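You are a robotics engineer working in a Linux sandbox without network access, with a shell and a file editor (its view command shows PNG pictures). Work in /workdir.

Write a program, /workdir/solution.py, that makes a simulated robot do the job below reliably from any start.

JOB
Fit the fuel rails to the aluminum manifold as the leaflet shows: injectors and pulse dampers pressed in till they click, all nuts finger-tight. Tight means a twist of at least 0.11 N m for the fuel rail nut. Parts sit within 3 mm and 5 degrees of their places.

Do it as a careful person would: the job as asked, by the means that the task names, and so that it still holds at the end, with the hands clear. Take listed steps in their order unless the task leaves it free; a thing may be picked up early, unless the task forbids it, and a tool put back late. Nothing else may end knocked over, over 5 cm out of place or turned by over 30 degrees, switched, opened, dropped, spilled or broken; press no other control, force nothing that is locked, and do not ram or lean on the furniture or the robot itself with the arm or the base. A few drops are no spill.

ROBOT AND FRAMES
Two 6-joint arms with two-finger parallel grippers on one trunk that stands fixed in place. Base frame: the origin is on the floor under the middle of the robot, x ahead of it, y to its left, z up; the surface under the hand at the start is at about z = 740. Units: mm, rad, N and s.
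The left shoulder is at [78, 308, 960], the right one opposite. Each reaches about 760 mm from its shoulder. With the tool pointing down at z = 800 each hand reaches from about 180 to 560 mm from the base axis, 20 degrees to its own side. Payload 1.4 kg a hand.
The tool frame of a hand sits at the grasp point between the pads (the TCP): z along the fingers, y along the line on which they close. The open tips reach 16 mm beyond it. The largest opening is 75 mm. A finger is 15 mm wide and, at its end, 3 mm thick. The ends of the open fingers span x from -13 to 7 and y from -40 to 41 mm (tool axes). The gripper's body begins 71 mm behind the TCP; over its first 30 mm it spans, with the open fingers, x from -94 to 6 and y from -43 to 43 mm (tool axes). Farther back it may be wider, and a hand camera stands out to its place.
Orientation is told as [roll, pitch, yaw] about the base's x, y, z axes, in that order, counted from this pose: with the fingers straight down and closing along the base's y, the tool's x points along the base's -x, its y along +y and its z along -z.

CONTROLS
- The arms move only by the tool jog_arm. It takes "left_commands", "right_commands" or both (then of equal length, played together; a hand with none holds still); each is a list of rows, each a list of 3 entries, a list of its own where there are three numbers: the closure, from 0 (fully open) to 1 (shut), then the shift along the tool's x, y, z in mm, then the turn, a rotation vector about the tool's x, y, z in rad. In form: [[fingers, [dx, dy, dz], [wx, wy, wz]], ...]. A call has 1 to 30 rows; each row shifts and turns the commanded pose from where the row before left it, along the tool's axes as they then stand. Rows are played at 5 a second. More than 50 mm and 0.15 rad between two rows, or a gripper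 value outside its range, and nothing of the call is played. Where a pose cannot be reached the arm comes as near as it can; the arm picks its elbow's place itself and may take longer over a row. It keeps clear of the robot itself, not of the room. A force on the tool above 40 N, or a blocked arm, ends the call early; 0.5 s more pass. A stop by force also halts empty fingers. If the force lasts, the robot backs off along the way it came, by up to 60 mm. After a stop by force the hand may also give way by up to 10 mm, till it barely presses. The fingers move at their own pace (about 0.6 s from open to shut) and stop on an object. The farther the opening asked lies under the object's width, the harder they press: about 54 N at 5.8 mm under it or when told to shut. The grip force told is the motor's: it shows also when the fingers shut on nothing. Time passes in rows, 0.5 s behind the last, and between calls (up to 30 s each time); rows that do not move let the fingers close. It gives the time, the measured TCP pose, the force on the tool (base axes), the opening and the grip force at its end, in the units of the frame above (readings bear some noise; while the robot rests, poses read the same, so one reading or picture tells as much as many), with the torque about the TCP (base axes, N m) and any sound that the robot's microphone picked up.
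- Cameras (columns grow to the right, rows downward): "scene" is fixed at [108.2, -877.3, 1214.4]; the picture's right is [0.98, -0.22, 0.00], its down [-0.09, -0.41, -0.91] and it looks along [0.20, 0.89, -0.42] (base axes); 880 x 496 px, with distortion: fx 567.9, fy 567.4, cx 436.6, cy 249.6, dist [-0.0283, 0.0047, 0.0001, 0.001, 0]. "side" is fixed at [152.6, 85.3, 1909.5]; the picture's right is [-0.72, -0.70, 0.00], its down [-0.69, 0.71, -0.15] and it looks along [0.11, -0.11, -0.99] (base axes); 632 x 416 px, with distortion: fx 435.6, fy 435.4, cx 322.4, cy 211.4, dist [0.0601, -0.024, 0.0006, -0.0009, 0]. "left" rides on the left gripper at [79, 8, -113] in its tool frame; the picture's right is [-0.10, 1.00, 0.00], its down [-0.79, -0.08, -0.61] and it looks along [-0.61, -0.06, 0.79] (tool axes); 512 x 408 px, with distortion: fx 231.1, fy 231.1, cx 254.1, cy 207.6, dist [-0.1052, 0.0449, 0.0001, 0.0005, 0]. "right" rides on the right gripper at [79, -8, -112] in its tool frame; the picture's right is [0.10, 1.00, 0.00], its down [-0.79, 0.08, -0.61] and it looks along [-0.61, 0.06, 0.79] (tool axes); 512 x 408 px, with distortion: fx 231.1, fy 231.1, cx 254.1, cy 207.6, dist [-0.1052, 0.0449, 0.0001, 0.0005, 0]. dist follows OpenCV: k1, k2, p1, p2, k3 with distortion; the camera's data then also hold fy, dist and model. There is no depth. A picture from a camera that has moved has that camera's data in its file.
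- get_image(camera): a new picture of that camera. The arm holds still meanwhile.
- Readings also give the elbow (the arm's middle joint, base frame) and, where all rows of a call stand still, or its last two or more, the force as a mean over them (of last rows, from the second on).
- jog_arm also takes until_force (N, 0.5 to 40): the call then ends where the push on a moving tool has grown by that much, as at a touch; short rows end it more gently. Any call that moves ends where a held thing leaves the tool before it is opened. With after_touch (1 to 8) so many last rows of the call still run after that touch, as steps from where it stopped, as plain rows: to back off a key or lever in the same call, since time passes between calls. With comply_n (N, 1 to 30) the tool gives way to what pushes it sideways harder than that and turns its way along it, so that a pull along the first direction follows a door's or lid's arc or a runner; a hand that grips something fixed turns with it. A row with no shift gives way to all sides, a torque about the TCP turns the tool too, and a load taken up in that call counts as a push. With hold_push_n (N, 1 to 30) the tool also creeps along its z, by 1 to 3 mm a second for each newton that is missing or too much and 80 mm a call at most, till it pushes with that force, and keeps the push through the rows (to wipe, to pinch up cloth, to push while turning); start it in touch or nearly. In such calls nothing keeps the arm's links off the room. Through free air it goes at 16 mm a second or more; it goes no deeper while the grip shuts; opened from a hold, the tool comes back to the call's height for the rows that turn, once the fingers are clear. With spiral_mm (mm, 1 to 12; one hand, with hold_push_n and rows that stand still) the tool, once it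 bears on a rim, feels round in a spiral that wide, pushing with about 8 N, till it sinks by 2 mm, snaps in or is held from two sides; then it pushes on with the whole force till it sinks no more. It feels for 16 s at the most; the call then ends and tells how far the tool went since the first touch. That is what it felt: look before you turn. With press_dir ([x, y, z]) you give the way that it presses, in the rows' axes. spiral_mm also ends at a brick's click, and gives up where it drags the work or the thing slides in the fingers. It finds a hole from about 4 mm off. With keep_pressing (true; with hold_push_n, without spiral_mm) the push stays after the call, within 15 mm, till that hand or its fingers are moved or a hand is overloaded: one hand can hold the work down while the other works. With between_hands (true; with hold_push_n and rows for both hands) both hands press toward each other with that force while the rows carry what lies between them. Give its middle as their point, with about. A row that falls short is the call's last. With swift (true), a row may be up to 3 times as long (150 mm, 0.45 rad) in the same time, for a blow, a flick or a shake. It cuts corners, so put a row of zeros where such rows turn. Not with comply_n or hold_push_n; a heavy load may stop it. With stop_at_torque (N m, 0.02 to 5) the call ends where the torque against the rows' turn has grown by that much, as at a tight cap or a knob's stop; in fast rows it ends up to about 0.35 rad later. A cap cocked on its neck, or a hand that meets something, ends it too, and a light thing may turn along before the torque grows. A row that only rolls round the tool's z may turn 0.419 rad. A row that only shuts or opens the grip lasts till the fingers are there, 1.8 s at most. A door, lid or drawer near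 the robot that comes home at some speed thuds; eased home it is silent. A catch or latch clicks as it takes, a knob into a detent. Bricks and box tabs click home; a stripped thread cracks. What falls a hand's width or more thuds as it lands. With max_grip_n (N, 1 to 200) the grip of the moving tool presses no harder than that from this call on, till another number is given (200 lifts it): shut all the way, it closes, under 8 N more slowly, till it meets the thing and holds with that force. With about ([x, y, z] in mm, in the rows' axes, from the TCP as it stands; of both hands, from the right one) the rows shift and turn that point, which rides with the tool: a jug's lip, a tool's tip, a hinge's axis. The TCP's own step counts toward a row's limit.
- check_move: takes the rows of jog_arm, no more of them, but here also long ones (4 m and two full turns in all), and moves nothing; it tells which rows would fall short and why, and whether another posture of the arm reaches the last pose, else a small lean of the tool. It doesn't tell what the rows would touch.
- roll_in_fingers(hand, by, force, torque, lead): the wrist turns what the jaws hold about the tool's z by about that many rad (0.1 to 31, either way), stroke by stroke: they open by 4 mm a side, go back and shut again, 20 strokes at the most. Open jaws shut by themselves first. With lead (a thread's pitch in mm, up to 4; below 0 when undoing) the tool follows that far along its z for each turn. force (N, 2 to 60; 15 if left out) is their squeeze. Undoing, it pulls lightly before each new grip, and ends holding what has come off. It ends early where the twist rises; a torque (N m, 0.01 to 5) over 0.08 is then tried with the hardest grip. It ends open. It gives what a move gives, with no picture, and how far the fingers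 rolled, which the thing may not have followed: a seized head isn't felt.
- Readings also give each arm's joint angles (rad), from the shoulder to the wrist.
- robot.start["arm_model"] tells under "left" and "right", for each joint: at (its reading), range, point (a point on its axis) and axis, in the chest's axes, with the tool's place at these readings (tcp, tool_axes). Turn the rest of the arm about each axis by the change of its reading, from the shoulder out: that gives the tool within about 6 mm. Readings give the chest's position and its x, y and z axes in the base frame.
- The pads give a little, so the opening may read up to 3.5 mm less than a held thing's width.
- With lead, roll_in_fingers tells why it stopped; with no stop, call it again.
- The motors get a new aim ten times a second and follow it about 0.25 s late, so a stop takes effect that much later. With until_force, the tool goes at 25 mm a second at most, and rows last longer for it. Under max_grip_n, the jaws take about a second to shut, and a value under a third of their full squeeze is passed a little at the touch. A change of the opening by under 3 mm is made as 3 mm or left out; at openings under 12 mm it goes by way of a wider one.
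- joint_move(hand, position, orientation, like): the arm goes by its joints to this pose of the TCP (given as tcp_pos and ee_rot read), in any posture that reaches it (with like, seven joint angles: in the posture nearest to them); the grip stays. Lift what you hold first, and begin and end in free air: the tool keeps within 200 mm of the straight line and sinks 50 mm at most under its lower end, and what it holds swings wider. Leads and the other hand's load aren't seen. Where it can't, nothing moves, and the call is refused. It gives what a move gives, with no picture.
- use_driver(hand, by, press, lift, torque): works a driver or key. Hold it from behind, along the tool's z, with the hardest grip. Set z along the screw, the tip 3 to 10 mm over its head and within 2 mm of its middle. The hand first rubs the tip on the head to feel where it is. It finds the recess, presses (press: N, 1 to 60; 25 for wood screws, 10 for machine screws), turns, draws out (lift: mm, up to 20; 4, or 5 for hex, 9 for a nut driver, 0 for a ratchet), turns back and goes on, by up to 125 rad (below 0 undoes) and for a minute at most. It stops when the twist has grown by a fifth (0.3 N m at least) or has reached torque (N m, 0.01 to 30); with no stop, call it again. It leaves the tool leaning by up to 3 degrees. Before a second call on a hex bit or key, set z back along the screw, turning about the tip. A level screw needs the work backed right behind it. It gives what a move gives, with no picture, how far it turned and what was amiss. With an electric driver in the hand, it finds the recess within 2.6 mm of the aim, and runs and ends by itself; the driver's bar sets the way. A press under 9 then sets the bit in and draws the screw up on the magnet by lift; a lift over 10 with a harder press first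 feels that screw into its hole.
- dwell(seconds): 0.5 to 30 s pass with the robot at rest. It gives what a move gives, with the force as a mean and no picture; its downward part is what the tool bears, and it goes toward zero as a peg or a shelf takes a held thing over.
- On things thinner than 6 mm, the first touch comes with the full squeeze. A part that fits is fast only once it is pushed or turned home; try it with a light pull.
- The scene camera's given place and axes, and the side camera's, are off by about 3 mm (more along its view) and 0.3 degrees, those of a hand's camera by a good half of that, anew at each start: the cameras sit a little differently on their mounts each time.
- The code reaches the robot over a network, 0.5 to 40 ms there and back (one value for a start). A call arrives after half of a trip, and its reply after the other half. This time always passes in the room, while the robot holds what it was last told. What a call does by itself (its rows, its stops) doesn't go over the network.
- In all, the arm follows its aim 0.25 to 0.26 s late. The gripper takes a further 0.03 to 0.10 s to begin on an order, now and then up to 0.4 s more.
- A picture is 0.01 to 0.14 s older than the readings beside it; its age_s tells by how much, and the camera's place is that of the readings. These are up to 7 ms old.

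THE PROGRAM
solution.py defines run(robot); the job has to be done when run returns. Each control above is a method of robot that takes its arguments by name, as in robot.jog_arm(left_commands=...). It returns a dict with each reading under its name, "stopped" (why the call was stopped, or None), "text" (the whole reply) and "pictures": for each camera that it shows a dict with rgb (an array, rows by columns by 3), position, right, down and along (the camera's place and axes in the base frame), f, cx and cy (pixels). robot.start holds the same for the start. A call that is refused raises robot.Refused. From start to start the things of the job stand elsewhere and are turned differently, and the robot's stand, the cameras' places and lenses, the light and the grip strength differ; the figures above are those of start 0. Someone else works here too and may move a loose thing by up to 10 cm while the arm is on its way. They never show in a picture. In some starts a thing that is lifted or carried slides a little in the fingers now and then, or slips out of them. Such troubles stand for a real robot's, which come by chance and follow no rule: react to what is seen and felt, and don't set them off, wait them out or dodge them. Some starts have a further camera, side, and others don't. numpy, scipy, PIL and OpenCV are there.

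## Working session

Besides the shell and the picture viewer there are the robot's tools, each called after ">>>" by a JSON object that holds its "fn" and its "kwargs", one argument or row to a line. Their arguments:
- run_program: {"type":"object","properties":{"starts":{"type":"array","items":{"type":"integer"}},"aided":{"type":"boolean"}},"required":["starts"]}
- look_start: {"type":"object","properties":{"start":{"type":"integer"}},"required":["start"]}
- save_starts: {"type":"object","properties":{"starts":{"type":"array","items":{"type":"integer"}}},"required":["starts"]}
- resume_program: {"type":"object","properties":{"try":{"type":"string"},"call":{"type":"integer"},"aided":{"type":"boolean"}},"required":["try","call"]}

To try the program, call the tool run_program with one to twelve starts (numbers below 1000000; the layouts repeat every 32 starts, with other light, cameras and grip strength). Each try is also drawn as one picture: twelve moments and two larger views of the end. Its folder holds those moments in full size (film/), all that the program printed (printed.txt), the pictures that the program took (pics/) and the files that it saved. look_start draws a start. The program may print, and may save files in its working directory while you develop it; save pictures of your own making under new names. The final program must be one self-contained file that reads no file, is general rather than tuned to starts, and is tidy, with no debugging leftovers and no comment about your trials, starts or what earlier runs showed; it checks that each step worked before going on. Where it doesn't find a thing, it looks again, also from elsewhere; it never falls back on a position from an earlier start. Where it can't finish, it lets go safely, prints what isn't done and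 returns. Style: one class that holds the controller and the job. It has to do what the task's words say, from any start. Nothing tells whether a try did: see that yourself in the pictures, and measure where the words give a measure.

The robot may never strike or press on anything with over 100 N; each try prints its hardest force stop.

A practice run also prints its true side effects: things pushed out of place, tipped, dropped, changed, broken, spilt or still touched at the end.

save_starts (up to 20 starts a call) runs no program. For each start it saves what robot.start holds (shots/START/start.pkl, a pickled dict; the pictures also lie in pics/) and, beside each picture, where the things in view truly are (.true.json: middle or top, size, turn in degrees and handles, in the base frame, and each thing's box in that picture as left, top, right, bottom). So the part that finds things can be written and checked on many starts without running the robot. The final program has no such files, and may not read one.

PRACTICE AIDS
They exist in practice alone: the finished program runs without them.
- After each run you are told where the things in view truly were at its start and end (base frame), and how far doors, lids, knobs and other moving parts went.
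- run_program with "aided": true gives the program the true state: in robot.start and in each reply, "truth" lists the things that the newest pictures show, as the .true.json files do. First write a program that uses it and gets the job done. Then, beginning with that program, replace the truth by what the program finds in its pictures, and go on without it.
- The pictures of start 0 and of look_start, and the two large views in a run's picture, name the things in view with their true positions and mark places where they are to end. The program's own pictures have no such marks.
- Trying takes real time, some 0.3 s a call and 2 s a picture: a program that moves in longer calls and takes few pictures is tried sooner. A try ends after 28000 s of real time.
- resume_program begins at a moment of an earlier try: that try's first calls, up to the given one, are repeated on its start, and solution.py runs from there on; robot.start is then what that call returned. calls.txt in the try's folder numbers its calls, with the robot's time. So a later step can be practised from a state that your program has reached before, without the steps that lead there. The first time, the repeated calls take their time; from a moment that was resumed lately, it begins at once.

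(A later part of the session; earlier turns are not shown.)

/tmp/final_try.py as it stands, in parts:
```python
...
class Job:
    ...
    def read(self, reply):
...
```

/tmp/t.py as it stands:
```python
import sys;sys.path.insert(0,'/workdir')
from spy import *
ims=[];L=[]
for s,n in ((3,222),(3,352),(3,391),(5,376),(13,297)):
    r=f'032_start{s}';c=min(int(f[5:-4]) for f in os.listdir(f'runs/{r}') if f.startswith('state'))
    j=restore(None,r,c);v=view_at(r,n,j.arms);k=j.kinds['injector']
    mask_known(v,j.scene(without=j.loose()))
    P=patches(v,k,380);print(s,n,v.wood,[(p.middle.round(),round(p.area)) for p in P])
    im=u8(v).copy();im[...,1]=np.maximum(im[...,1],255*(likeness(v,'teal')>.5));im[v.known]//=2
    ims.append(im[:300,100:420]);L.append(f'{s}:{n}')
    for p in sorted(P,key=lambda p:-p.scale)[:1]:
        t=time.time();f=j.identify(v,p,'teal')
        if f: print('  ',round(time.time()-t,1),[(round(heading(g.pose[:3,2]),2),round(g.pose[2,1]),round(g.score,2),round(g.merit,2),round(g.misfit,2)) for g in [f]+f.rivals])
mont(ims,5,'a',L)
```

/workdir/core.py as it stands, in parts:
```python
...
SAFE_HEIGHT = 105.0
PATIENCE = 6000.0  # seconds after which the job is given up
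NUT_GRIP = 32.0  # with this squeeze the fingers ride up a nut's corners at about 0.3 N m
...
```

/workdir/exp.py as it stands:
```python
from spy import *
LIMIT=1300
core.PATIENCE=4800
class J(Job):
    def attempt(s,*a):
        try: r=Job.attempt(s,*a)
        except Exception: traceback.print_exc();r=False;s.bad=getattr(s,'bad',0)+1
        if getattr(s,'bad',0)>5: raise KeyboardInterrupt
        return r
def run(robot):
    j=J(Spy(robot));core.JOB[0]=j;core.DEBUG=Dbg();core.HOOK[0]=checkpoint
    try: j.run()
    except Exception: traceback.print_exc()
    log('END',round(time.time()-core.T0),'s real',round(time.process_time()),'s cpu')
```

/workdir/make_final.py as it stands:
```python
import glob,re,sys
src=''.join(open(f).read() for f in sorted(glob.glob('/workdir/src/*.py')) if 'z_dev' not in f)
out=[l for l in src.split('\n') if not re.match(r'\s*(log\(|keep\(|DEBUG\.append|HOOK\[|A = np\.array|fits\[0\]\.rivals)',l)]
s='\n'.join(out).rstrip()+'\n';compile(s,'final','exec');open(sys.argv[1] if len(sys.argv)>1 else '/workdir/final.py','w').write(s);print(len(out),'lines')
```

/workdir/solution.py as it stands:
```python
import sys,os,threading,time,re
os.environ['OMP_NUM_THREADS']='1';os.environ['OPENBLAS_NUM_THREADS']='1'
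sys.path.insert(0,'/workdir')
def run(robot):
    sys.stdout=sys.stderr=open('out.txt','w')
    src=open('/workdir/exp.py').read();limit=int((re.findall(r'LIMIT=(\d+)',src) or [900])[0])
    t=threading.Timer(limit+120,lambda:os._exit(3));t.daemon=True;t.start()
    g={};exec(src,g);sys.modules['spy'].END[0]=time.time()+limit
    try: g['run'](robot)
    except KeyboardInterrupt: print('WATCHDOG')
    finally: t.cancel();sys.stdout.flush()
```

>>> {"fn": "run_program", "kwargs": {
  "starts": [24,25,26,27,28,29,30,31,45,48,50,53]
}}

```text
start 24: the program ran to its end; ended at 1141 s after 609 calls; force stops 0; side effects: none; picture: runs/041_start24/film.png
truly, at the start (base frame, mm): rail spacer middle [245.0, 13.0, 758.0], turned 8.0 degrees; rail spacer middle [443.0, -190.0, 766.0], turned -90.0 degrees; rail spacer middle [243.0, -122.0, 758.0], turned 15.0 degrees; rail spacer middle [307.0, -312.0, 758.0], turned -25.0 degrees; fuel rail middle [268.0, 245.0, 761.0], turned -86.0 degrees; fuel rail middle [294.0, -40.0, 761.0], turned -90.0 degrees; fuel injector middle [593.0, 284.0, 749.0], turned 119.0 degrees; fuel injector middle [605.0, 473.0, 749.0], turned 110.0 degrees; fuel injector middle [376.0, 280.0, 749.0], turned 172.0 degrees; fuel injector middle [245.0, 457.0, 749.0], turned -161.0 degrees; fuel injector middle [521.0, 512.0, 749.0], turned 50.0 degrees; fuel injector middle [406.0, 515.0, 749.0], turned 17.0 degrees; fuel rail nut middle [562.0, -204.0, 745.0], turned -118.0 degrees; fuel rail nut middle [383.0, -174.0, 761.0], turned -77.0 degrees; fuel rail nut middle [565.0, -285.0, 745.0], turned 134.0 degrees; fuel rail nut middle [509.0, -70.0, 745.0], turned -55.0 degrees
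truly, at the end (base frame, mm): rail spacer middle [541.0, 144.0, 820.0], turned 68.0 degrees; rail spacer middle [443.0, -190.0, 766.0], turned -90.0 degrees; rail spacer middle [540.0, 55.0, 820.0], turned 68.0 degrees; rail spacer middle [307.0, -312.0, 758.0], turned -25.0 degrees; fuel rail middle [268.0, 245.0, 761.0], turned -86.0 degrees; fuel rail middle [306.0, -104.0, 761.0], turned -91.0 degrees; fuel injector middle [516.0, 4.0, 790.0], turned -89.0 degrees; fuel injector middle [384.0, 184.0, 790.0], turned -90.0 degrees; fuel injector middle [384.0, 4.0, 790.0], turned -90.0 degrees; fuel injector middle [516.0, 94.0, 790.0], turned -90.0 degrees; fuel injector middle [384.0, 94.0, 790.0], turned -90.0 degrees; fuel injector middle [516.0, 184.0, 790.0], turned -89.0 degrees; fuel rail nut middle [562.0, -204.0, 745.0], turned -118.0 degrees; fuel rail nut middle [383.0, -174.0, 761.0], turned -77.0 degrees; fuel rail nut middle [565.0, -285.0, 745.0], turned 134.0 degrees; fuel rail nut middle [509.0, -70.0, 745.0], turned -55.0 degrees

start 25: the program ran to its end; ended at 1113 s after 616 calls; force stops 0; side effects: fr rail is still touched; picture: runs/041_start25/film.png
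truly, at the start (base frame, mm): rail spacer middle [615.0, -375.0, 758.0], turned 89.0 degrees; rail spacer middle [251.0, -356.0, 758.0], turned -5.0 degrees; rail spacer middle [293.0, -226.0, 758.0], turned 96.0 degrees; rail spacer middle [588.0, -300.0, 758.0], turned -55.0 degrees; fuel rail middle [233.0, 82.0, 761.0], turned -88.0 degrees; fuel rail middle [202.0, -210.0, 761.0], turned -89.0 degrees; fuel injector middle [569.0, 270.0, 749.0], turned 77.0 degrees; fuel injector middle [553.0, 53.0, 749.0], turned -170.0 degrees; fuel injector middle [243.0, 319.0, 749.0], turned 115.0 degrees; fuel injector middle [575.0, 179.0, 749.0], turned 59.0 degrees; fuel injector middle [415.0, 126.0, 749.0], turned -160.0 degrees; fuel injector middle [635.0, 335.0, 749.0], turned -12.0 degrees; fuel rail nut middle [532.0, -122.0, 745.0], turned 116.0 degrees; fuel rail nut middle [333.0, -324.0, 761.0], turned -77.0 degrees; fuel rail nut middle [500.0, -332.0, 745.0], turned 127.0 degrees; fuel rail nut middle [352.0, -474.0, 745.0], turned 157.0 degrees
truly, at the end (base frame, mm): rail spacer middle [491.0, -5.0, 820.0], turned 177.0 degrees; rail spacer middle [311.0, -6.0, 820.0], turned 26.0 degrees; rail spacer middle [310.0, -95.0, 820.0], turned 66.0 degrees; rail spacer middle [490.0, -96.0, 820.0], turned 0.0 degrees; fuel rail middle [322.0, -53.0, 834.0], turned -90.0 degrees; fuel rail middle [478.0, -48.0, 832.0], turned 90.0 degrees; fuel injector middle [334.0, -56.0, 790.0], turned -90.0 degrees; fuel injector middle [466.0, -146.0, 790.0], turned -91.0 degrees; fuel injector middle [466.0, 34.0, 790.0], turned -90.0 degrees; fuel injector middle [334.0, 34.0, 790.0], turned -91.0 degrees; fuel injector middle [466.0, -56.0, 790.0], turned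 -90.0 degrees; fuel injector middle [334.0, -146.0, 790.0], turned -90.0 degrees; fuel rail nut middle [532.0, -122.0, 745.0], turned 116.0 degrees; fuel rail nut middle [333.0, -324.0, 761.0], turned -77.0 degrees; fuel rail nut middle [500.0, -332.0, 745.0], turned 127.0 degrees; fuel rail nut middle [352.0, -474.0, 745.0], turned 157.0 degrees

start 26: the program ran to its end; ended at 1164 s after 647 calls; force stops 0; side effects: fr rail is still touched; picture: runs/041_start26/film.png
truly, at the start (base frame, mm): rail spacer middle [484.0, -359.0, 758.0], turned -74.0 degrees; rail spacer middle [290.0, -85.0, 758.0], turned -17.0 degrees; rail spacer middle [587.0, -144.0, 758.0], turned 49.0 degrees; rail spacer middle [536.0, -70.0, 758.0], turned 80.0 degrees; fuel rail middle [209.0, 236.0, 761.0], turned -91.0 degrees; fuel rail middle [208.0, -53.0, 761.0], turned -95.0 degrees; fuel injector middle [245.0, 415.0, 749.0], turned -7.0 degrees; fuel injector middle [355.0, 496.0, 749.0], turned 89.0 degrees; fuel injector middle [573.0, 416.0, 749.0], turned -106.0 degrees; fuel injector middle [567.0, 116.0, 749.0], turned -31.0 degrees; fuel injector middle [336.0, 277.0, 749.0], turned -111.0 degrees; fuel injector middle [552.0, 321.0, 749.0], turned -1.0 degrees; fuel rail nut middle [539.0, 31.0, 745.0], turned -142.0 degrees; fuel rail nut middle [333.0, -174.0, 761.0], turned -77.0 degrees; fuel rail nut middle [431.0, -283.0, 761.0], turned -86.0 degrees; fuel rail nut middle [357.0, -367.0, 745.0], turned -103.0 degrees
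truly, at the end (base frame, mm): rail spacer middle [310.0, 145.0, 820.0], turned -1.0 degrees; rail spacer middle [490.0, 144.0, 820.0], turned -28.0 degrees; rail spacer middle [310.0, 55.0, 820.0], turned 144.0 degrees; rail spacer middle [490.0, 54.0, 820.0], turned 136.0 degrees; fuel rail middle [213.0, 231.0, 759.0], turned -92.0 degrees; fuel rail middle [208.0, -53.0, 761.0], turned -95.0 degrees; fuel injector middle [334.0, 4.0, 790.0], turned -90.0 degrees; fuel injector middle [334.0, 94.0, 790.0], turned -90.0 degrees; fuel injector middle [466.0, 94.0, 790.0], turned -90.0 degrees; fuel injector middle [466.0, 184.0, 790.0], turned -90.0 degrees; fuel injector middle [334.0, 184.0, 790.0], turned -89.0 degrees; fuel injector middle [466.0, 4.0, 790.0], turned -90.0 degrees; fuel rail nut middle [539.0, 31.0, 745.0], turned -142.0 degrees; fuel rail nut middle [333.0, -174.0, 761.0], turned -77.0 degrees; fuel rail nut middle [431.0, -283.0, 761.0], turned -86.0 degrees; fuel rail nut middle [357.0, -367.0, 745.0], turned -103.0 degrees

start 27: the program ran to its end; ended at 1147 s after 626 calls; force stops 0; side effects: fr rail is still touched; picture: runs/041_start27/film.png
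truly, at the start (base frame, mm): rail spacer middle [242.0, -311.0, 758.0], turned 113.0 degrees; rail spacer middle [353.0, -436.0, 758.0], turned -96.0 degrees; rail spacer middle [437.0, -486.0, 758.0], turned 18.0 degrees; rail spacer middle [634.0, -266.0, 758.0], turned -162.0 degrees; fuel rail middle [258.0, 274.0, 761.0], turned 106.0 degrees; fuel rail middle [249.0, -105.0, 761.0], turned -91.0 degrees; fuel injector middle [552.0, 363.0, 749.0], turned -167.0 degrees; fuel injector middle [604.0, 32.0, 749.0], turned 9.0 degrees; fuel injector middle [416.0, 192.0, 749.0], turned 40.0 degrees; fuel injector middle [369.0, 268.0, 780.0], turned -66.0 degrees; fuel injector middle [562.0, 281.0, 749.0], turned 44.0 degrees; fuel injector middle [588.0, 201.0, 749.0], turned 37.0 degrees; fuel rail nut middle [593.0, -388.0, 745.0], turned -173.0 degrees; fuel rail nut middle [384.0, -261.0, 761.0], turned -79.0 degrees; fuel rail nut middle [537.0, -262.0, 748.0], turned -91.0 degrees; fuel rail nut middle [484.0, -208.0, 761.0], turned 156.0 degrees
truly, at the end (base frame, mm): rail spacer middle [360.0, 45.0, 820.0], turned -110.0 degrees; rail spacer middle [360.0, -45.0, 820.0], turned -19.0 degrees; rail spacer middle [540.0, 44.0, 820.0], turned 105.0 degrees; rail spacer middle [539.0, -46.0, 820.0], turned -129.0 degrees; fuel rail middle [528.0, 2.0, 832.0], turned 90.0 degrees; fuel rail middle [249.0, -105.0, 761.0], turned -91.0 degrees; fuel injector middle [516.0, 84.0, 790.0], turned -90.0 degrees; fuel injector middle [516.0, -6.0, 790.0], turned -90.0 degrees; fuel injector middle [384.0, -96.0, 790.0], turned -90.0 degrees; fuel injector middle [516.0, -96.0, 790.0], turned -90.0 degrees; fuel injector middle [384.0, -6.0, 790.0],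 turned -91.0 degrees; fuel injector middle [384.0, 84.0, 790.0], turned -90.0 degrees; fuel rail nut middle [593.0, -388.0, 745.0], turned -173.0 degrees; fuel rail nut middle [384.0, -261.0, 761.0], turned -79.0 degrees; fuel rail nut middle [537.0, -262.0, 748.0], turned -91.0 degrees; fuel rail nut middle [484.0, -208.0, 761.0], turned 156.0 degrees

start 28: the program ran to its end; ended at 1178 s after 663 calls; force stops 0; side effects: none; picture: runs/041_start28/film.png
truly, at the start (base frame, mm): rail spacer middle [447.0, -457.0, 758.0], turned 12.0 degrees; rail spacer middle [293.0, -7.0, 758.0], turned -80.0 degrees; rail spacer middle [292.0, -366.0, 758.0], turned 11.0 degrees; rail spacer middle [450.0, -131.0, 758.0], turned 149.0 degrees; fuel rail middle [296.0, 205.0, 761.0], turned -87.0 degrees; fuel rail middle [261.0, -190.0, 761.0], turned -81.0 degrees; fuel injector middle [541.0, 338.0, 749.0], turned 162.0 degrees; fuel injector middle [620.0, 40.0, 749.0], turned -69.0 degrees; fuel injector middle [256.0, 396.0, 749.0], turned -27.0 degrees; fuel injector middle [461.0, 485.0, 749.0], turned -8.0 degrees; fuel injector middle [658.0, 336.0, 749.0], turned 78.0 degrees; fuel injector middle [629.0, 218.0, 749.0], turned -24.0 degrees; fuel rail nut middle [227.0, -9.0, 745.0], turned -63.0 degrees; fuel rail nut middle [383.0, -224.0, 761.0], turned -77.0 degrees; fuel rail nut middle [592.0, -207.0, 745.0], turned 108.0 degrees; fuel rail nut middle [310.0, -293.0, 745.0], turned 117.0 degrees
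truly, at the end (base frame, mm): rail spacer middle [540.0, 4.0, 820.0], turned 5.0 degrees; rail spacer middle [540.0, 95.0, 820.0], turned -63.0 degrees; rail spacer middle [292.0, -366.0, 758.0], turned 11.0 degrees; rail spacer middle [360.0, 5.0, 820.0], turned 170.0 degrees; fuel rail middle [296.0, 205.0, 761.0], turned -87.0 degrees; fuel rail middle [261.0, -190.0, 761.0], turned -81.0 degrees; fuel injector middle [384.0, 44.0, 790.0], turned -89.0 degrees; fuel injector middle [516.0, 44.0, 790.0], turned -89.0 degrees; fuel injector middle [384.0, -46.0, 790.0], turned -90.0 degrees; fuel injector middle [516.0, -46.0, 790.0], turned -89.0 degrees; fuel injector middle [384.0, 134.0, 790.0], turned -91.0 degrees; fuel injector middle [516.0, 134.0, 790.0], turned -89.0 degrees; fuel rail nut middle [227.0, -9.0, 745.0], turned -63.0 degrees; fuel rail nut middle [383.0, -224.0, 761.0], turned -77.0 degrees; fuel rail nut middle [592.0, -207.0, 745.0], turned 108.0 degrees; fuel rail nut middle [310.0, -293.0, 745.0], turned 117.0 degrees

start 29: the program ran to its end; ended at 1167 s after 647 calls; force stops 0; side effects: fr rail is still touched; picture: runs/041_start29/film.png
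truly, at the start (base frame, mm): rail spacer middle [319.0, -310.0, 758.0], turned 38.0 degrees; rail spacer middle [643.0, -367.0, 758.0], turned 128.0 degrees; rail spacer middle [407.0, -394.0, 758.0], turned -140.0 degrees; rail spacer middle [702.0, -80.0, 758.0], turned -45.0 degrees; fuel rail middle [296.0, 244.0, 761.0], turned 88.0 degrees; fuel rail middle [327.0, -123.0, 761.0], turned -96.0 degrees; fuel injector middle [553.0, 465.0, 749.0], turned 76.0 degrees; fuel injector middle [316.0, 437.0, 749.0], turned 142.0 degrees; fuel injector middle [675.0, 311.0, 749.0], turned -108.0 degrees; fuel injector middle [749.0, 246.0, 749.0], turned 38.0 degrees; fuel injector middle [447.0, 238.0, 749.0], turned -100.0 degrees; fuel injector middle [371.0, 298.0, 749.0], turned -44.0 degrees; fuel rail nut middle [330.0, 78.0, 745.0], turned -50.0 degrees; fuel rail nut middle [433.0, -224.0, 761.0], turned -77.0 degrees; fuel rail nut middle [462.0, -136.0, 745.0], turned 83.0 degrees; fuel rail nut middle [355.0, -318.0, 745.0], turned 133.0 degrees
truly, at the end (base frame, mm): rail spacer middle [590.0, 95.0, 820.0], turned 66.0 degrees; rail spacer middle [411.0, 5.0, 820.0], turned -76.0 degrees; rail spacer middle [410.0, 95.0, 820.0], turned -57.0 degrees; rail spacer middle [590.0, 6.0, 820.0], turned -30.0 degrees; fuel rail middle [566.0, 60.0, 844.0], turned 90.0 degrees; fuel rail middle [327.0, -123.0, 761.0], turned -96.0 degrees; fuel injector middle [434.0, 134.0, 790.0], turned -89.0 degrees; fuel injector middle [434.0, -46.0, 790.0], turned -90.0 degrees; fuel injector middle [566.0, -46.0, 790.0], turned -90.0 degrees; fuel injector middle [566.0, 44.0, 790.0], turned -90.0 degrees; fuel injector middle [434.0, 44.0, 790.0], turned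 -90.0 degrees; fuel injector middle [566.0, 134.0, 790.0], turned -90.0 degrees; fuel rail nut middle [330.0, 78.0, 745.0], turned -50.0 degrees; fuel rail nut middle [433.0, -224.0, 761.0], turned -77.0 degrees; fuel rail nut middle [355.0, -318.0, 745.0], turned 133.0 degrees; pulse damper middle [723.0, -320.0, 754.0], turned 146.0 degrees

start 30: the program ran to its end; ended at 1153 s after 627 calls; force stops 0; side effects: none; picture: runs/041_start30/film.png
truly, at the start (base frame, mm): rail spacer middle [565.0, -371.0, 758.0], turned -35.0 degrees; rail spacer middle [216.0, -467.0, 758.0], turned -133.0 degrees; rail spacer middle [595.0, -410.0, 758.0], turned 50.0 degrees; rail spacer middle [559.0, 5.0, 758.0], turned 179.0 degrees; fuel rail middle [206.0, 101.0, 761.0], turned -91.0 degrees; fuel rail middle [238.0, -192.0, 761.0], turned -90.0 degrees; fuel injector middle [577.0, 89.0, 749.0], turned -156.0 degrees; fuel injector middle [375.0, 388.0, 749.0], turned 107.0 degrees; fuel injector middle [414.0, 146.0, 749.0], turned 67.0 degrees; fuel injector middle [258.0, 333.0, 749.0], turned -44.0 degrees; fuel injector middle [499.0, 168.0, 749.0], turned 142.0 degrees; fuel injector middle [559.0, 317.0, 749.0], turned -111.0 degrees; fuel rail nut middle [460.0, -224.0, 745.0], turned 116.0 degrees; fuel rail nut middle [333.0, -324.0, 761.0], turned -77.0 degrees; fuel rail nut middle [423.0, -419.0, 761.0], turned -170.0 degrees; fuel rail nut middle [172.0, -274.0, 745.0], turned 60.0 degrees
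truly, at the end (base frame, mm): rail spacer middle [311.0, -95.0, 820.0], turned 53.0 degrees; rail spacer middle [310.0, -6.0, 820.0], turned 7.0 degrees; rail spacer middle [490.0, -6.0, 820.0], turned 102.0 degrees; rail spacer middle [490.0, -96.0, 820.0], turned -160.0 degrees; fuel rail middle [222.0, 35.0, 761.0], turned -91.0 degrees; fuel rail middle [478.0, -49.0, 832.0], turned 90.0 degrees; fuel injector middle [466.0, -147.0, 790.0], turned -90.0 degrees; fuel injector middle [467.0, 33.0, 790.0], turned -89.0 degrees; fuel injector middle [334.0, 34.0, 790.0], turned -90.0 degrees; fuel injector middle [334.0, -146.0, 790.0], turned -89.0 degrees; fuel injector middle [334.0, -56.0, 790.0], turned -90.0 degrees; fuel injector middle [466.0, -57.0, 790.0], turned -90.0 degrees; fuel rail nut middle [460.0, -224.0, 745.0], turned 116.0 degrees; fuel rail nut middle [333.0, -324.0, 761.0], turned -77.0 degrees; fuel rail nut middle [423.0, -419.0, 761.0], turned -170.0 degrees; fuel rail nut middle [172.0, -274.0, 745.0], turned 60.0 degrees

start 31: the program ran to its end; ended at 1168 s after 680 calls; force stops 0; side effects: fr spacer is still touched; picture: runs/041_start31/film.png
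truly, at the start (base frame, mm): rail spacer middle [711.0, -140.0, 758.0], turned 165.0 degrees; rail spacer middle [382.0, 171.0, 758.0], turned 151.0 degrees; rail spacer middle [611.0, -356.0, 758.0], turned 10.0 degrees; rail spacer middle [547.0, -82.0, 758.0], turned -70.0 degrees; fuel rail middle [351.0, 347.0, 761.0], turned -89.0 degrees; fuel rail middle [380.0, -53.0, 761.0], turned -90.0 degrees; fuel injector middle [518.0, 550.0, 749.0], turned 116.0 degrees; fuel injector middle [677.0, 177.0, 749.0], turned 148.0 degrees; fuel injector middle [676.0, 329.0, 749.0], turned -74.0 degrees; fuel injector middle [423.0, 492.0, 749.0], turned 43.0 degrees; fuel injector middle [454.0, 295.0, 749.0], turned 20.0 degrees; fuel injector middle [424.0, 373.0, 749.0], turned -24.0 degrees; fuel rail nut middle [323.0, 136.0, 745.0], turned 120.0 degrees; fuel rail nut middle [481.0, -195.0, 761.0], turned -72.0 degrees; fuel rail nut middle [474.0, -164.0, 761.0], turned -74.0 degrees; fuel rail nut middle [333.0, -4.0, 745.0], turned -156.0 degrees
truly, at the end (base frame, mm): rail spacer middle [711.0, -140.0, 758.0], turned 165.0 degrees; rail spacer middle [640.0, 55.0, 820.0], turned 108.0 degrees; rail spacer middle [460.0, 54.0, 847.0], turned 62.0 degrees; rail spacer middle [639.0, 145.0, 820.0], turned -60.0 degrees; fuel rail middle [351.0, 347.0, 761.0], turned -89.0 degrees; fuel rail middle [380.0, -53.0, 761.0], turned -90.0 degrees; fuel injector middle [484.0, 184.0, 790.0], turned -91.0 degrees; fuel injector middle [616.0, 184.0, 790.0], turned -91.0 degrees; fuel injector middle [616.0, 4.0, 790.0], turned -90.0 degrees; fuel injector middle [616.0, 94.0, 790.0], turned -92.0 degrees; fuel injector middle [484.0, 94.0, 790.0], turned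 -90.0 degrees; fuel injector middle [484.0, 4.0, 790.0], turned -90.0 degrees; fuel rail nut middle [323.0, 136.0, 745.0], turned 120.0 degrees; fuel rail nut middle [481.0, -195.0, 761.0], turned -72.0 degrees; fuel rail nut middle [474.0, -164.0, 761.0], turned -74.0 degrees; fuel rail nut middle [333.0, -4.0, 745.0], turned -156.0 degrees

start 45: the program ran to its end; ended at 1203 s after 623 calls; force stops 0; side effects: fr spacer is still touched; picture: runs/041_start45/film.png
truly, at the start (base frame, mm): rail spacer middle [271.0, -404.0, 758.0], turned -122.0 degrees; rail spacer middle [252.0, -227.0, 758.0], turned 139.0 degrees; rail spacer middle [423.0, -240.0, 760.0], turned 54.0 degrees; rail spacer middle [537.0, -117.0, 758.0], turned 151.0 degrees; fuel rail middle [219.0, 253.0, 761.0], turned -87.0 degrees; fuel rail middle [214.0, -69.0, 761.0], turned -90.0 degrees; fuel injector middle [525.0, 353.0, 749.0], turned 162.0 degrees; fuel injector middle [421.0, 251.0, 749.0], turned 63.0 degrees; fuel injector middle [297.0, 257.0, 749.0], turned 29.0 degrees; fuel injector middle [417.0, 476.0, 749.0], turned 90.0 degrees; fuel injector middle [571.0, 53.0, 749.0], turned 105.0 degrees; fuel injector middle [595.0, 244.0, 749.0], turned 97.0 degrees; fuel rail nut middle [371.0, -211.0, 761.0], turned -95.0 degrees; fuel rail nut middle [333.0, -224.0, 761.0], turned -77.0 degrees; fuel rail nut middle [336.0, -310.0, 761.0], turned 57.0 degrees; fuel rail nut middle [507.0, -291.0, 745.0], turned 119.0 degrees
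truly, at the end (base frame, mm): rail spacer middle [271.0, -404.0, 758.0], turned -122.0 degrees; rail spacer middle [252.0, -227.0, 758.0], turned 139.0 degrees; rail spacer middle [423.0, -240.0, 760.0], turned 54.0 degrees; rail spacer middle [491.0, 3.0, 881.0], turned -120.0 degrees; fuel rail middle [219.0, 253.0, 761.0], turned -87.0 degrees; fuel rail middle [214.0, -69.0, 761.0], turned -90.0 degrees; fuel injector middle [334.0, 44.0, 790.0], turned -89.0 degrees; fuel injector middle [334.0, 134.0, 790.0], turned -91.0 degrees; fuel injector middle [466.0, 134.0, 790.0], turned -90.0 degrees; fuel injector middle [334.0, -46.0, 790.0], turned -89.0 degrees; fuel injector middle [466.0, -46.0, 790.0], turned -90.0 degrees; fuel injector middle [466.0, 44.0, 790.0], turned -90.0 degrees; fuel rail nut middle [371.0, -211.0, 761.0], turned -95.0 degrees; fuel rail nut middle [333.0, -224.0, 761.0], turned -77.0 degrees; fuel rail nut middle [336.0, -310.0, 761.0], turned 57.0 degrees; fuel rail nut middle [507.0, -291.0, 745.0], turned 119.0 degrees

start 48: the program ran to its end; ended at 1180 s after 645 calls; force stops 0; side effects: none; picture: runs/041_start48/film.png
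truly, at the start (base frame, mm): rail spacer middle [280.0, -15.0, 758.0], turned 85.0 degrees; rail spacer middle [557.0, -454.0, 758.0], turned -77.0 degrees; rail spacer middle [612.0, -199.0, 758.0], turned 57.0 degrees; rail spacer middle [555.0, -185.0, 758.0], turned 21.0 degrees; fuel rail middle [310.0, 142.0, 761.0], turned -82.0 degrees; fuel rail middle [339.0, -161.0, 761.0], turned -88.0 degrees; fuel injector middle [393.0, 398.0, 749.0], turned 56.0 degrees; fuel injector middle [308.0, 329.0, 749.0], turned 100.0 degrees; fuel injector middle [686.0, 358.0, 749.0], turned 30.0 degrees; fuel injector middle [536.0, 201.0, 749.0], turned 75.0 degrees; fuel injector middle [526.0, 419.0, 749.0], turned 176.0 degrees; fuel injector middle [627.0, 227.0, 749.0], turned 176.0 degrees; fuel rail nut middle [414.0, -414.0, 747.0], turned 95.0 degrees; fuel rail nut middle [433.0, -274.0, 761.0], turned -77.0 degrees; fuel rail nut middle [361.0, -397.0, 745.0], turned 118.0 degrees; fuel rail nut middle [603.0, -317.0, 745.0], turned 81.0 degrees
truly, at the end (base frame, mm): rail spacer middle [590.0, 45.0, 820.0], turned 121.0 degrees; rail spacer middle [411.0, -45.0, 820.0], turned 20.0 degrees; rail spacer middle [590.0, -45.0, 820.0], turned 90.0 degrees; rail spacer middle [555.0, -185.0, 758.0], turned 21.0 degrees; fuel rail middle [310.0, 142.0, 761.0], turned -82.0 degrees; fuel rail middle [339.0, -161.0, 761.0], turned -88.0 degrees; fuel injector middle [566.0, 84.0, 790.0], turned -90.0 degrees; fuel injector middle [566.0, -6.0, 790.0], turned -90.0 degrees; fuel injector middle [434.0, -6.0, 790.0], turned -89.0 degrees; fuel injector middle [434.0, -96.0, 790.0], turned -90.0 degrees; fuel injector middle [566.0, -96.0, 790.0], turned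 -90.0 degrees; fuel injector middle [434.0, 84.0, 790.0], turned -90.0 degrees; fuel rail nut middle [414.0, -414.0, 747.0], turned 95.0 degrees; fuel rail nut middle [433.0, -274.0, 761.0], turned -77.0 degrees; fuel rail nut middle [361.0, -397.0, 745.0], turned 118.0 degrees; fuel rail nut middle [603.0, -317.0, 745.0], turned 81.0 degrees

start 50: the program ran to its end; ended at 1154 s after 646 calls; force stops 0; side effects: fr rail is still touched; picture: runs/041_start50/film.png
truly, at the start (base frame, mm): rail spacer middle [670.0, -219.0, 758.0], turned 130.0 degrees; rail spacer middle [275.0, -413.0, 758.0], turned 10.0 degrees; rail spacer middle [311.0, -308.0, 758.0], turned 140.0 degrees; rail spacer middle [413.0, -414.0, 758.0], turned -45.0 degrees; fuel rail middle [273.0, 148.0, 761.0], turned -81.0 degrees; fuel rail middle [265.0, -141.0, 761.0], turned -79.0 degrees; fuel injector middle [284.0, 329.0, 749.0], turned 56.0 degrees; fuel injector middle [533.0, 185.0, 749.0], turned -66.0 degrees; fuel injector middle [311.0, 407.0, 749.0], turned 161.0 degrees; fuel injector middle [448.0, 440.0, 749.0], turned 57.0 degrees; fuel injector middle [625.0, 333.0, 749.0], turned -62.0 degrees; fuel injector middle [566.0, 259.0, 749.0], turned 94.0 degrees; fuel rail nut middle [528.0, -277.0, 761.0], turned -8.0 degrees; fuel rail nut middle [383.0, -274.0, 761.0], turned -77.0 degrees; fuel rail nut middle [363.0, -464.0, 745.0], turned -125.0 degrees; fuel rail nut middle [540.0, -421.0, 745.0], turned -152.0 degrees
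truly, at the end (base frame, mm): rail spacer middle [540.0, -46.0, 820.0], turned 152.0 degrees; rail spacer middle [360.0, 44.0, 820.0], turned 160.0 degrees; rail spacer middle [360.0, -46.0, 820.0], turned 108.0 degrees; rail spacer middle [540.0, 44.0, 820.0], turned 60.0 degrees; fuel rail middle [273.0, 148.0, 761.0], turned -81.0 degrees; fuel rail middle [529.0, 2.0, 832.0], turned 90.0 degrees; fuel injector middle [384.0, -96.0, 790.0], turned -90.0 degrees; fuel injector middle [516.0, -96.0, 790.0], turned -91.0 degrees; fuel injector middle [384.0, -6.0, 790.0], turned -89.0 degrees; fuel injector middle [516.0, 84.0, 790.0], turned -89.0 degrees; fuel injector middle [516.0, -6.0, 790.0], turned -89.0 degrees; fuel injector middle [384.0, 84.0, 790.0], turned -89.0 degrees; fuel rail nut middle [528.0, -277.0, 761.0], turned -8.0 degrees; fuel rail nut middle [383.0, -274.0, 761.0], turned -77.0 degrees; fuel rail nut middle [363.0, -464.0, 745.0], turned -125.0 degrees; fuel rail nut middle [540.0, -421.0, 745.0], turned -152.0 degrees

start 53: the program ran to its end; ended at 1144 s after 622 calls; force stops 0; side effects: fr rail is still touched; picture: runs/041_start53/film.png
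truly, at the start (base frame, mm): rail spacer middle [588.0, -6.0, 758.0], turned -2.0 degrees; rail spacer middle [656.0, -184.0, 758.0], turned -25.0 degrees; rail spacer middle [370.0, -433.0, 758.0], turned -15.0 degrees; rail spacer middle [247.0, -310.0, 758.0], turned 30.0 degrees; fuel rail middle [226.0, 191.0, 761.0], turned -87.0 degrees; fuel rail middle [215.0, -105.0, 761.0], turned -94.0 degrees; fuel injector middle [219.0, 352.0, 749.0], turned 22.0 degrees; fuel injector middle [323.0, 225.0, 749.0], turned -133.0 degrees; fuel injector middle [320.0, 438.0, 749.0], turned -112.0 degrees; fuel injector middle [634.0, 410.0, 749.0], turned 51.0 degrees; fuel injector middle [557.0, 219.0, 749.0], turned 177.0 degrees; fuel injector middle [443.0, 231.0, 749.0], turned -111.0 degrees; fuel rail nut middle [273.0, -321.0, 748.0], turned 86.0 degrees; fuel rail nut middle [333.0, -224.0, 761.0], turned -77.0 degrees; fuel rail nut middle [354.0, -131.0, 745.0], turned -44.0 degrees; fuel rail nut middle [452.0, -158.0, 761.0], turned 29.0 degrees
truly, at the end (base frame, mm): rail spacer middle [490.0, 3.0, 820.0], turned 45.0 degrees; rail spacer middle [310.0, 4.0, 820.0], turned 12.0 degrees; rail spacer middle [491.0, 94.0, 820.0], turned 99.0 degrees; rail spacer middle [310.0, 95.0, 820.0], turned 171.0 degrees; fuel rail middle [468.0, 63.0, 846.0], turned 90.0 degrees; fuel rail middle [215.0, -105.0, 761.0], turned -94.0 degrees; fuel injector middle [334.0, 44.0, 790.0], turned -90.0 degrees; fuel injector middle [466.0, 133.0, 790.0], turned -90.0 degrees; fuel injector middle [466.0, -47.0, 790.0], turned -90.0 degrees; fuel injector middle [334.0, 134.0, 790.0], turned -90.0 degrees; fuel injector middle [466.0, 43.0, 790.0], turned -88.0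 degrees; fuel injector middle [334.0, -46.0, 790.0], turned -90.0 degrees; fuel rail nut middle [273.0, -321.0, 748.0], turned 86.0 degrees; fuel rail nut middle [354.0, -131.0, 745.0], turned -44.0 degrees; fuel rail nut middle [452.0, -158.0, 761.0], turned 29.0 degrees; pulse damper middle [465.0, -396.0, 754.0], turned 113.0 degrees
```

```bash
cd /workdir; grep "MISHAP\|Traceback\|Not done\|END\|WATCHDOG" runs/041_start*/out.txt | cut -c1-200
```

```text
runs/041_start24/out.txt: 366 #176 MISHAP deliver the place for the part isn't where it was
runs/041_start24/out.txt: 524 #245 MISHAP fetch the part isn't where it was
runs/041_start24/out.txt:WATCHDOG
runs/041_start25/out.txt:WATCHDOG
runs/041_start26/out.txt: 262 #120 MISHAP deliver the part has left the fingers
runs/041_start26/out.txt:WATCHDOG
runs/041_start27/out.txt:WATCHDOG
runs/041_start28/out.txt: 540 #281 MISHAP fetch the fingers didn't meet the part as they should
runs/041_start28/out.txt:WATCHDOG
runs/041_start29/out.txt: 833 #446 MISHAP deliver the part has left the fingers
runs/041_start29/out.txt: 930 #497 MISHAP finish the injector had to be turned far, and needs another look
runs/041_start29/out.txt:WATCHDOG
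runs/041_start30/out.txt:1138 #619 MISHAP fetch the part isn't where it was
runs/041_start30/out.txt:1143 #623 MISHAP fetch the part isn't where it was
runs/041_start30/out.txt:1148 #625 MISHAP fetch the part isn't where it was
runs/041_start30/out.txt:1153 #627 MISHAP fetch no part is within reach
runs/041_start30/out.txt:WATCHDOG
runs/041_start31/out.txt: 631 #358 MISHAP deliver the part doesn't go into its place
runs/041_start31/out.txt:WATCHDOG
runs/041_start45/out.txt: 691 #337 MISHAP deliver the part doesn't go into its place
runs/041_start45/out.txt:WATCHDOG
runs/041_start48/out.txt: 621 #317 MISHAP fetch out of reach
runs/041_start48/out.txt:WATCHDOG
runs/041_start50/out.txt: 305 #143 MISHAP fetch the fingers didn't meet the part as they should
runs/041_start50/out.txt:WATCHDOG
runs/041_start53/out.txt:WATCHDOG
```

```bash
cd /workdir; ls runs | tail -3; tail -n 40 runs/041_start30/out.txt | cut -c1-220
```

```text
041_start48
041_start50
041_start53
1073 #583    anchor 0.73 565 [ 1.53  0.46  0.31  0.22 -0.16 -0.11]
1073 #583    grasp 0 0.71 42 [-0.68 -0.07 -0.6 ] [-0.24  2.74  0.08]
1075 #584       settle 1 [ 0.56 -0.23 -0.82]
1076 #585    peck 1 -0.76 [-0.4 -0.   0. ] [-0.27 -0.19 -6.95] [0.  1.2 2. ]
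1076 #585    IN spacer 1 [-0.27 -0.19 -6.95]
1080 #588    down [-0.24 -0.52 -0.24 -0.07 -0.02  0.06] [-0.1  0.4  3.5]
1086 #592    anchor 0.7 555 [ 0.53 -0.08  0.16  0.18  0.24 -0.31]
1086 #592    seated spacer [0.79 0.72 1.  ] [-0.27 -0.12 -1.15  0.94 -0.12 -0.  ]
1086 #592 DONE spacer
1086 #592 CHECKPOINT 592 spacer
1086 #592 PLAN rail [4.15 3.87] r@[ 248 -190] t1 l21 w16.5 | r@seat[462 -50] t0 l21 w16.5
1094 #595    confirm rail 0.79 [0.79] [-0.39  0.63 -0.2 ]
1095 #596       settle 1 [1.29 0.19 0.89]
1098 #598    shut 17.2 16.5 18 [-0.34 -0.19 -0.01]
1099 #600    grasp 0 0.68 151 [-0.75  0.2  -0.42] [-0.54 -0.07 -0.21]
1099 #600 PLAN 1.5 r@seat[462 -50] t0 l21 w17.2
1109 #603    anchor 0.69 407 [ 1.66  0.24  0.98  0.51 -0.12 -0.07]
1109 #603    grasp 0 0.73 153 [-0.05  0.1   0.42] [2.42 0.07 0.87]
1113 #606       settle 3 [2.42 1.25 3.42]
1114 #607    peck 1 -0.91 [-0.2 -0.   0. ] [-0.24  0.47 -5.6 ] [-1.8  0.5  1.3]
1116 #608       deeper [-0.51  0.33 -8.52] [0.1 0.7 0.6]
1116 #608    IN rail 1 [ 0.13  0.59 -8.52]
1117 #609    down [-0.63  0.72  1.79 -0.08  0.45  0.1 ] [-0.5  0.3  0.6]
1118 #610    press 8.0 -2.0 [-1.69  0.61 -3.87  0.44  0.8  -0.02] [-0.3 -2.   3.3]
1119 #611    press 16.0 -5.2 [-2.59  1.39 -7.1   0.6   1.19  0.13] [ 0.1 -0.6 11.2]
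1126 #616    anchor 0.81 420 [-0.51  0.32  0.35 -0.03  0.05 -0.12]
1126 #616    seated rail [0.85 0.63 1.  ] [ 0.03 -0.48 -0.69 -0.3  -2.07 -0.23]
1126 #616 DONE rail
1126 #616 PLAN rail [3.87] l@[213 104] t1 l15 w16.4 | l@seat[330 -50] t0 l16 w16.4
1138 #619    confirm rail 0.01 [0.02] [ 5.35 -0.56  0.01]
1138 #619 MISHAP fetch the part isn't where it was
1138 #619 PLAN rail [8.04] l@[227  15] t0 l49 w16.5 | l@[642 392] t0 l49 w16.5 | l@[642 392] t0 l24 w16.4 | l@seat[330 -50] t0 l24 w16.4
1143 #623    confirm rail 0.19 [0.28 0.14] [-0.94 -2.56 -2.01]
1143 #623 MISHAP fetch the part isn't where it was
1143 #623 PLAN rail [3.8] l@[229 127] t1 l14 w16.5 | l@seat[330 -50] t0 l14 w16.5
1148 #625    confirm rail 0.16 [0.24] [ 1.26 -1.03 -0.31]
1148 #625 MISHAP fetch the part isn't where it was
1153 #627    inspect rail [215.74  18.76 767.13] 0.39 {('rail', 0.0): 11, ('rail', -1.0): 12, ('rail', 0.5): 12, ('rail', 1.0): 12}
1153 #627 MISHAP fetch no part is within reach
WATCHDOG
```

```bash
cd /workdir; grep -n "def fetch" -A95 src/h_hand.py | cut -c1-170; grep -n "def attempt" -A50 src/h_hand.py src/g_job.py | cut -c1-190
```

```text
656:    def fetch(self, kind, seat):
657-        """Picks up the part that is best brought to a seat; first those to which fitted parts would bar the way."""
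658-        self.examine(kind.paint)
659-        if self.leads or all(len(self.failures(part)) % 4 == 3 for part in self.loose(kind)):
660-            self.search(kind)
661-            self.examine(kind.paint)
662-        loose = self.loose(kind)
663-        behind = [part for part in loose if self.is_behind(part) and len(self.failures(part)) < 4]
664-        for parts, leeway in [(behind, None), (behind, 2.0), (loose, None), (loose, min(2.0 + seat.misses, 8.0))]:
665-            plans = [(self.plan(part, seat, leeway=leeway), part) for part in parts]
666-            plans = [(cost + 3 * len(self.failures(part)), holds, part) for (cost, holds), part in plans if holds]
667-            if plans:
668-                cost, holds, part = min(plans, key=lambda plan: plan[0])
669-                log("PLAN", kind.name, np.array([plan[0] for plan in plans]), " | ".join(map(tell, holds)))
670-                return self.take(part, holds[0])
671-        seat.misses += 1
672-        if not loose or seat.misses > 3:
673-            self.astray = kind.paint
674-        for part in loose:
675-            self.inspect(part)
676-        if seat.misses % 3 == 2 and not self.leads:
677-            self.search(kind)
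678-        raise Mishap("no part is within reach")
679-
680-    def deliver(self, arm, seat):
681-        """Brings the held part to its seat, or to the next station on its way there."""
682-        cost, holds = self.plan(arm.held, seat, arm)
683-        log("PLAN", round(cost, 1), " | ".join(map(tell, holds)))
684-        arm.tries += 1
685-        if not holds or arm.tries > 3:
686-            self.put_back(arm)
687-        elif len(holds) == 1:
688-            self.install(holds[0])
689-        else:
690-            self.leave(holds[0])
691-
692-    def fill(self, kind, seat):
693-        """Works at a seat till it is done, going on from wherever a mishap leaves things."""
694-        for _ in range(60):
695-            if self.reply["clock"] > PATIENCE:
696-                raise Mishap("time is up")
697-            if seat.misses > 9:
698-                break
699-            arm = next((arm for arm in self.arms if arm.held), None)
700-            if self.remedy:
701-                self.remedy = None if self.attempt(self.remedy) else self.remedy
702-            elif arm:
703-                self.attempt(self.deliver, arm, seat)
704-            elif seat.part:
705-                self.attempt(self.tighten if kind.name == "nut" else self.finish, seat)
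706-            else:
707-                self.attempt(self.fetch, kind, seat)
708-            if seat.done:
709-                log("DONE", kind.name)
710-                self.astray = None
711-                return
712-        raise Mishap(self.trouble)
713-
714-    def get_bearings(self):
715-        """Finds the manifold, learns the arms' errors by it, and finds all else on the bench."""
716-        views = self.fixed_views(fresh=False)
717-        for arm in self.arms:
718-            self.fit_mount(arm)
719-        if not self.find_manifold(views):
720-            self.seek_manifold()
721-        self.fixtures = [(wedge(420), self.manifold @ shift(140, 0, 0))]
722-        for arm in self.arms:
723-            views += self.calibrate(arm)[::2]
724-            if len(arm.sightings) < 4:
725-                raise Mishap("the manifold isn't seen from the hands")
726-        self.find_leaflet(views)
727-        self.survey()
728-
729-    def assemble(self):
730-        self.get_bearings()
731-        HOOK[0](self, "bearings")
732-        for name, row in self.seats.items():
733-            for seat in row:
734-                self.fill(self.kinds[name], seat)
735-            HOOK[0](self, name)
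736-
737-    def run(self):
738-        """Does the job as far as it can be done, and ends with the hands empty and clear."""
739-        if not self.attempt(self.assemble):
740-            left = {name: sum(not seat.done for seat in row) for name, row in self.seats.items()}
741-            print(f"Not done ({self.trouble}):", ", ".join(f"{count} x {name}" for name, count in left.items() if count))
742-        for arm in self.arms:
743-            if arm.held:
744-                self.attempt(self.put_back, arm)
745-            self.attempt(self.park, arm)
746-
747-
748-def run(robot):
749-    Job(robot).run()
src/g_job.py:299:    def attempt(self, step, *arguments):
src/g_job.py-300-        """Does a step and gives whether it worked; after a mishap the hands back off from their work."""
src/g_job.py-301-        try:
src/g_job.py-302-            step(*arguments)
src/g_job.py-303-            return True
src/g_job.py-304-        except (Mishap, self.robot.Refused, ValueError) as mishap:  # the last comes of poses without joint angles
src/g_job.py-305-            log("MISHAP", step.__name__, mishap, *([traceback.format_exc()] if isinstance(mishap, ValueError) else []))
src/g_job.py-306-            self.trouble = mishap
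src/g_job.py-307-        for arm in self.arms:
src/g_job.py-308-            way_out, arm.way_out = arm.way_out, None
src/g_job.py-309-            if way_out:
src/g_job.py-310-                self.attempt(way_out)
src/g_job.py-311-        return False
src/g_job.py-312-
src/g_job.py-313-    # ----- Looking -----
src/g_job.py-314-
src/g_job.py-315-    def look(self, arm):
src/g_job.py-316-        """A picture from the hand, placed by what is known of the arm's errors."""
src/g_job.py-317-        for _ in range(4):
src/g_job.py-318-            view = view_of(self.robot.get_image(camera=arm.name)["pictures"][arm.name])
src/g_job.py-319-            drift = view.pose[:3, 3] - (arm.tool @ usual_mount(arm.side))[:3, 3] - arm.bias
src/g_job.py-320-            if np.linalg.norm(drift) < 0.7:
src/g_job.py-321-                arm.bias += 0.3 * drift
src/g_job.py-322-                break
src/g_job.py-323-            log("   drift", drift)
src/g_job.py-324-            self.play(arm, [arm.command])
src/g_job.py-325-        view.arm, view.angles, view.pull = arm, arm.angles, self.pull(arm)
src/g_job.py-326-        view.wood = wood_tint(view)
src/g_job.py-327-        view.opening = arm.opening
src/g_job.py-328-        self.placed(view)
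src/g_job.py-329-        view.own = [(shape, inverse(view.pose) @ T) for shape, T in
src/g_job.py-330-                    hand_scene(self.tool(arm), arm.opening) + self.shapes_of(self.other(arm))]
src/g_job.py-331-        keep(view)
src/g_job.py-332-        return view
src/g_job.py-333-
src/g_job.py-334-    def placed(self, view):
src/g_job.py-335-        view.pose = true_frames(view.arm, view.angles, view.pull)[6] @ true_mount(view.arm)
src/g_job.py-336-        return view
src/g_job.py-337-
src/g_job.py-338-    def viewpoints(self, arm, point, distances, count=400, without=(), lowest=SAFE_HEIGHT):
src/g_job.py-339-        """Random clear postures in which the hand's camera has the point in plain sight."""
src/g_job.py-340-        draw = self.random.uniform
src/g_job.py-341-        T = tool_at((0, 0, 0), heading(point - shoulder(arm.side)) + draw(-1, 1, count), draw(-0.4, 0.9, count),
src/g_job.py-342-                    draw(-1.8, 1.8, count))
src/g_job.py-343-        T[:, :3, 3] = point - (T[:, :3, :3] @ (arm.mount[:3, 3] + GAZE * draw(*distances, (count, 1)))[..., None])[..., 0]
src/g_job.py-344-        angles = readings_for(arm, T)
src/g_job.py-345-        able = (slack(arm, angles) > 0.08) & (angles[:, 2] > -0.85) & (T[:, 2, 3] > BENCH + lowest)
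src/g_job.py-346-        rays = (T[able] @ arm.mount)[:, :3, 3] - point
src/g_job.py-347-        angles = angles[able][cast(point, unit(rays), self.scene(without=without))[0] > np.linalg.norm(rays, axis=1)]
src/g_job.py-348-        scene = self.scene(arm if self.other(arm).held else None)
src/g_job.py-349-        return angles[self.room(arm, angles, scene) > min(arm.doubt + 10, 29)] if len(angles) else angles
```

```bash
cd /workdir; python3 make_final.py /workdir/solution.py; sed -i 's/^PATIENCE = 6000.0/PATIENCE = 3100.0/' solution.py; grep -n "^PATIENCE\|^import\|^from" solution.py; python3 -m py_compile solution.py && echo compiled; python3 - <<'E'
import ast,builtins,symtable
src=open('/workdir/solution.py').read()
top=symtable.symtable(src,'s','exec')
defined={s.get_name() for s in top.get_symbols() if s.is_assigned() or s.is_imported() or s.is_namespace()}|set(dir(builtins))
def walk(t):
    for s in t.get_symbols():
        if s.is_global() and s.is_referenced() and s.get_name() not in defined: print('UNDEFINED',t.get_name(),s.get_name())
        if t.get_type()=='function' and s.is_local() and s.is_assigned() and not s.is_referenced() and not s.is_parameter() and s.get_name()!='_':
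            def used(c,n): return any(n in k.get_identifiers() or used(k,n) for k in c.get_children())
            if not used(t,s.get_name()): print('unused',t.get_name(),t.get_lineno(),s.get_name())
    for c in t.get_children(): walk(c)
walk(top)
E
cat /tmp/t/t.py | head -30
```

```text
2592 lines
2:import itertools
3:import re
4:from types import SimpleNamespace as Record
6:import cv2
7:import numpy as np
8:from scipy.sparse.csgraph import dijkstra
9:from scipy.spatial import ConvexHull
10:from scipy.spatial.transform import Rotation
1273:PATIENCE = 3100.0  # seconds after which the job is given up
compiled
unused lathe 116 a
unused slab 127 arc
unused slopes 527 pixels
unused turning_grasp 743 level
unused seats 772 depth
unused seats 772 heights
unused guesses 903 spread
unused best_rest 958 step
unused genexpr 1016 share
unused genexpr 1036 name
unused makeshift_grasps 1097 tools
unused in_reach_steps 1279 last
unused follow 1376 share
unused readings_along 1412 start
unused lifted 1510 inward
unused sight_manifold 1664 misses
unused calibrate 1684 attempt
unused calibrate 1684 reach
unused sockets 1749 sunk
unused genexpr 1761 seldom
unused enter 1794 spots
unused measure_grasp 1962 change
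unused look_aside 2098 spots
unused look_aside 2098 scene
unused screw 2271 centre
unused fetch 2503 leeway
unused fetch 2503 cost
unused deliver 2526 cost
import sys,pickle,importlib.util
sp=importlib.util.spec_from_file_location('solution','/workdir/solution.py');m=importlib.util.module_from_spec(sp);sp.loader.exec_module(m)
class R:
    start=pickle.load(open('/workdir/shots/0/start.pkl','rb'))
    class Refused(Exception): pass
    def jog_arm(s,**k): raise KeyboardInterrupt
m.run(R())
j=m.JOB[0];m.checkpoint(j)
```

```bash
cd /tmp/t; sed -i '$d' t.py; timeout 40 python3 t.py 2>&1 | tail -4; cp /workdir/solution.py /workdir/final_run042.py
```

```text
  File "/tmp/t/t.py", line 6, in jog_arm
    def jog_arm(s,**k): raise KeyboardInterrupt
                        ^^^^^^^^^^^^^^^^^^^^^^^
KeyboardInterrupt
```

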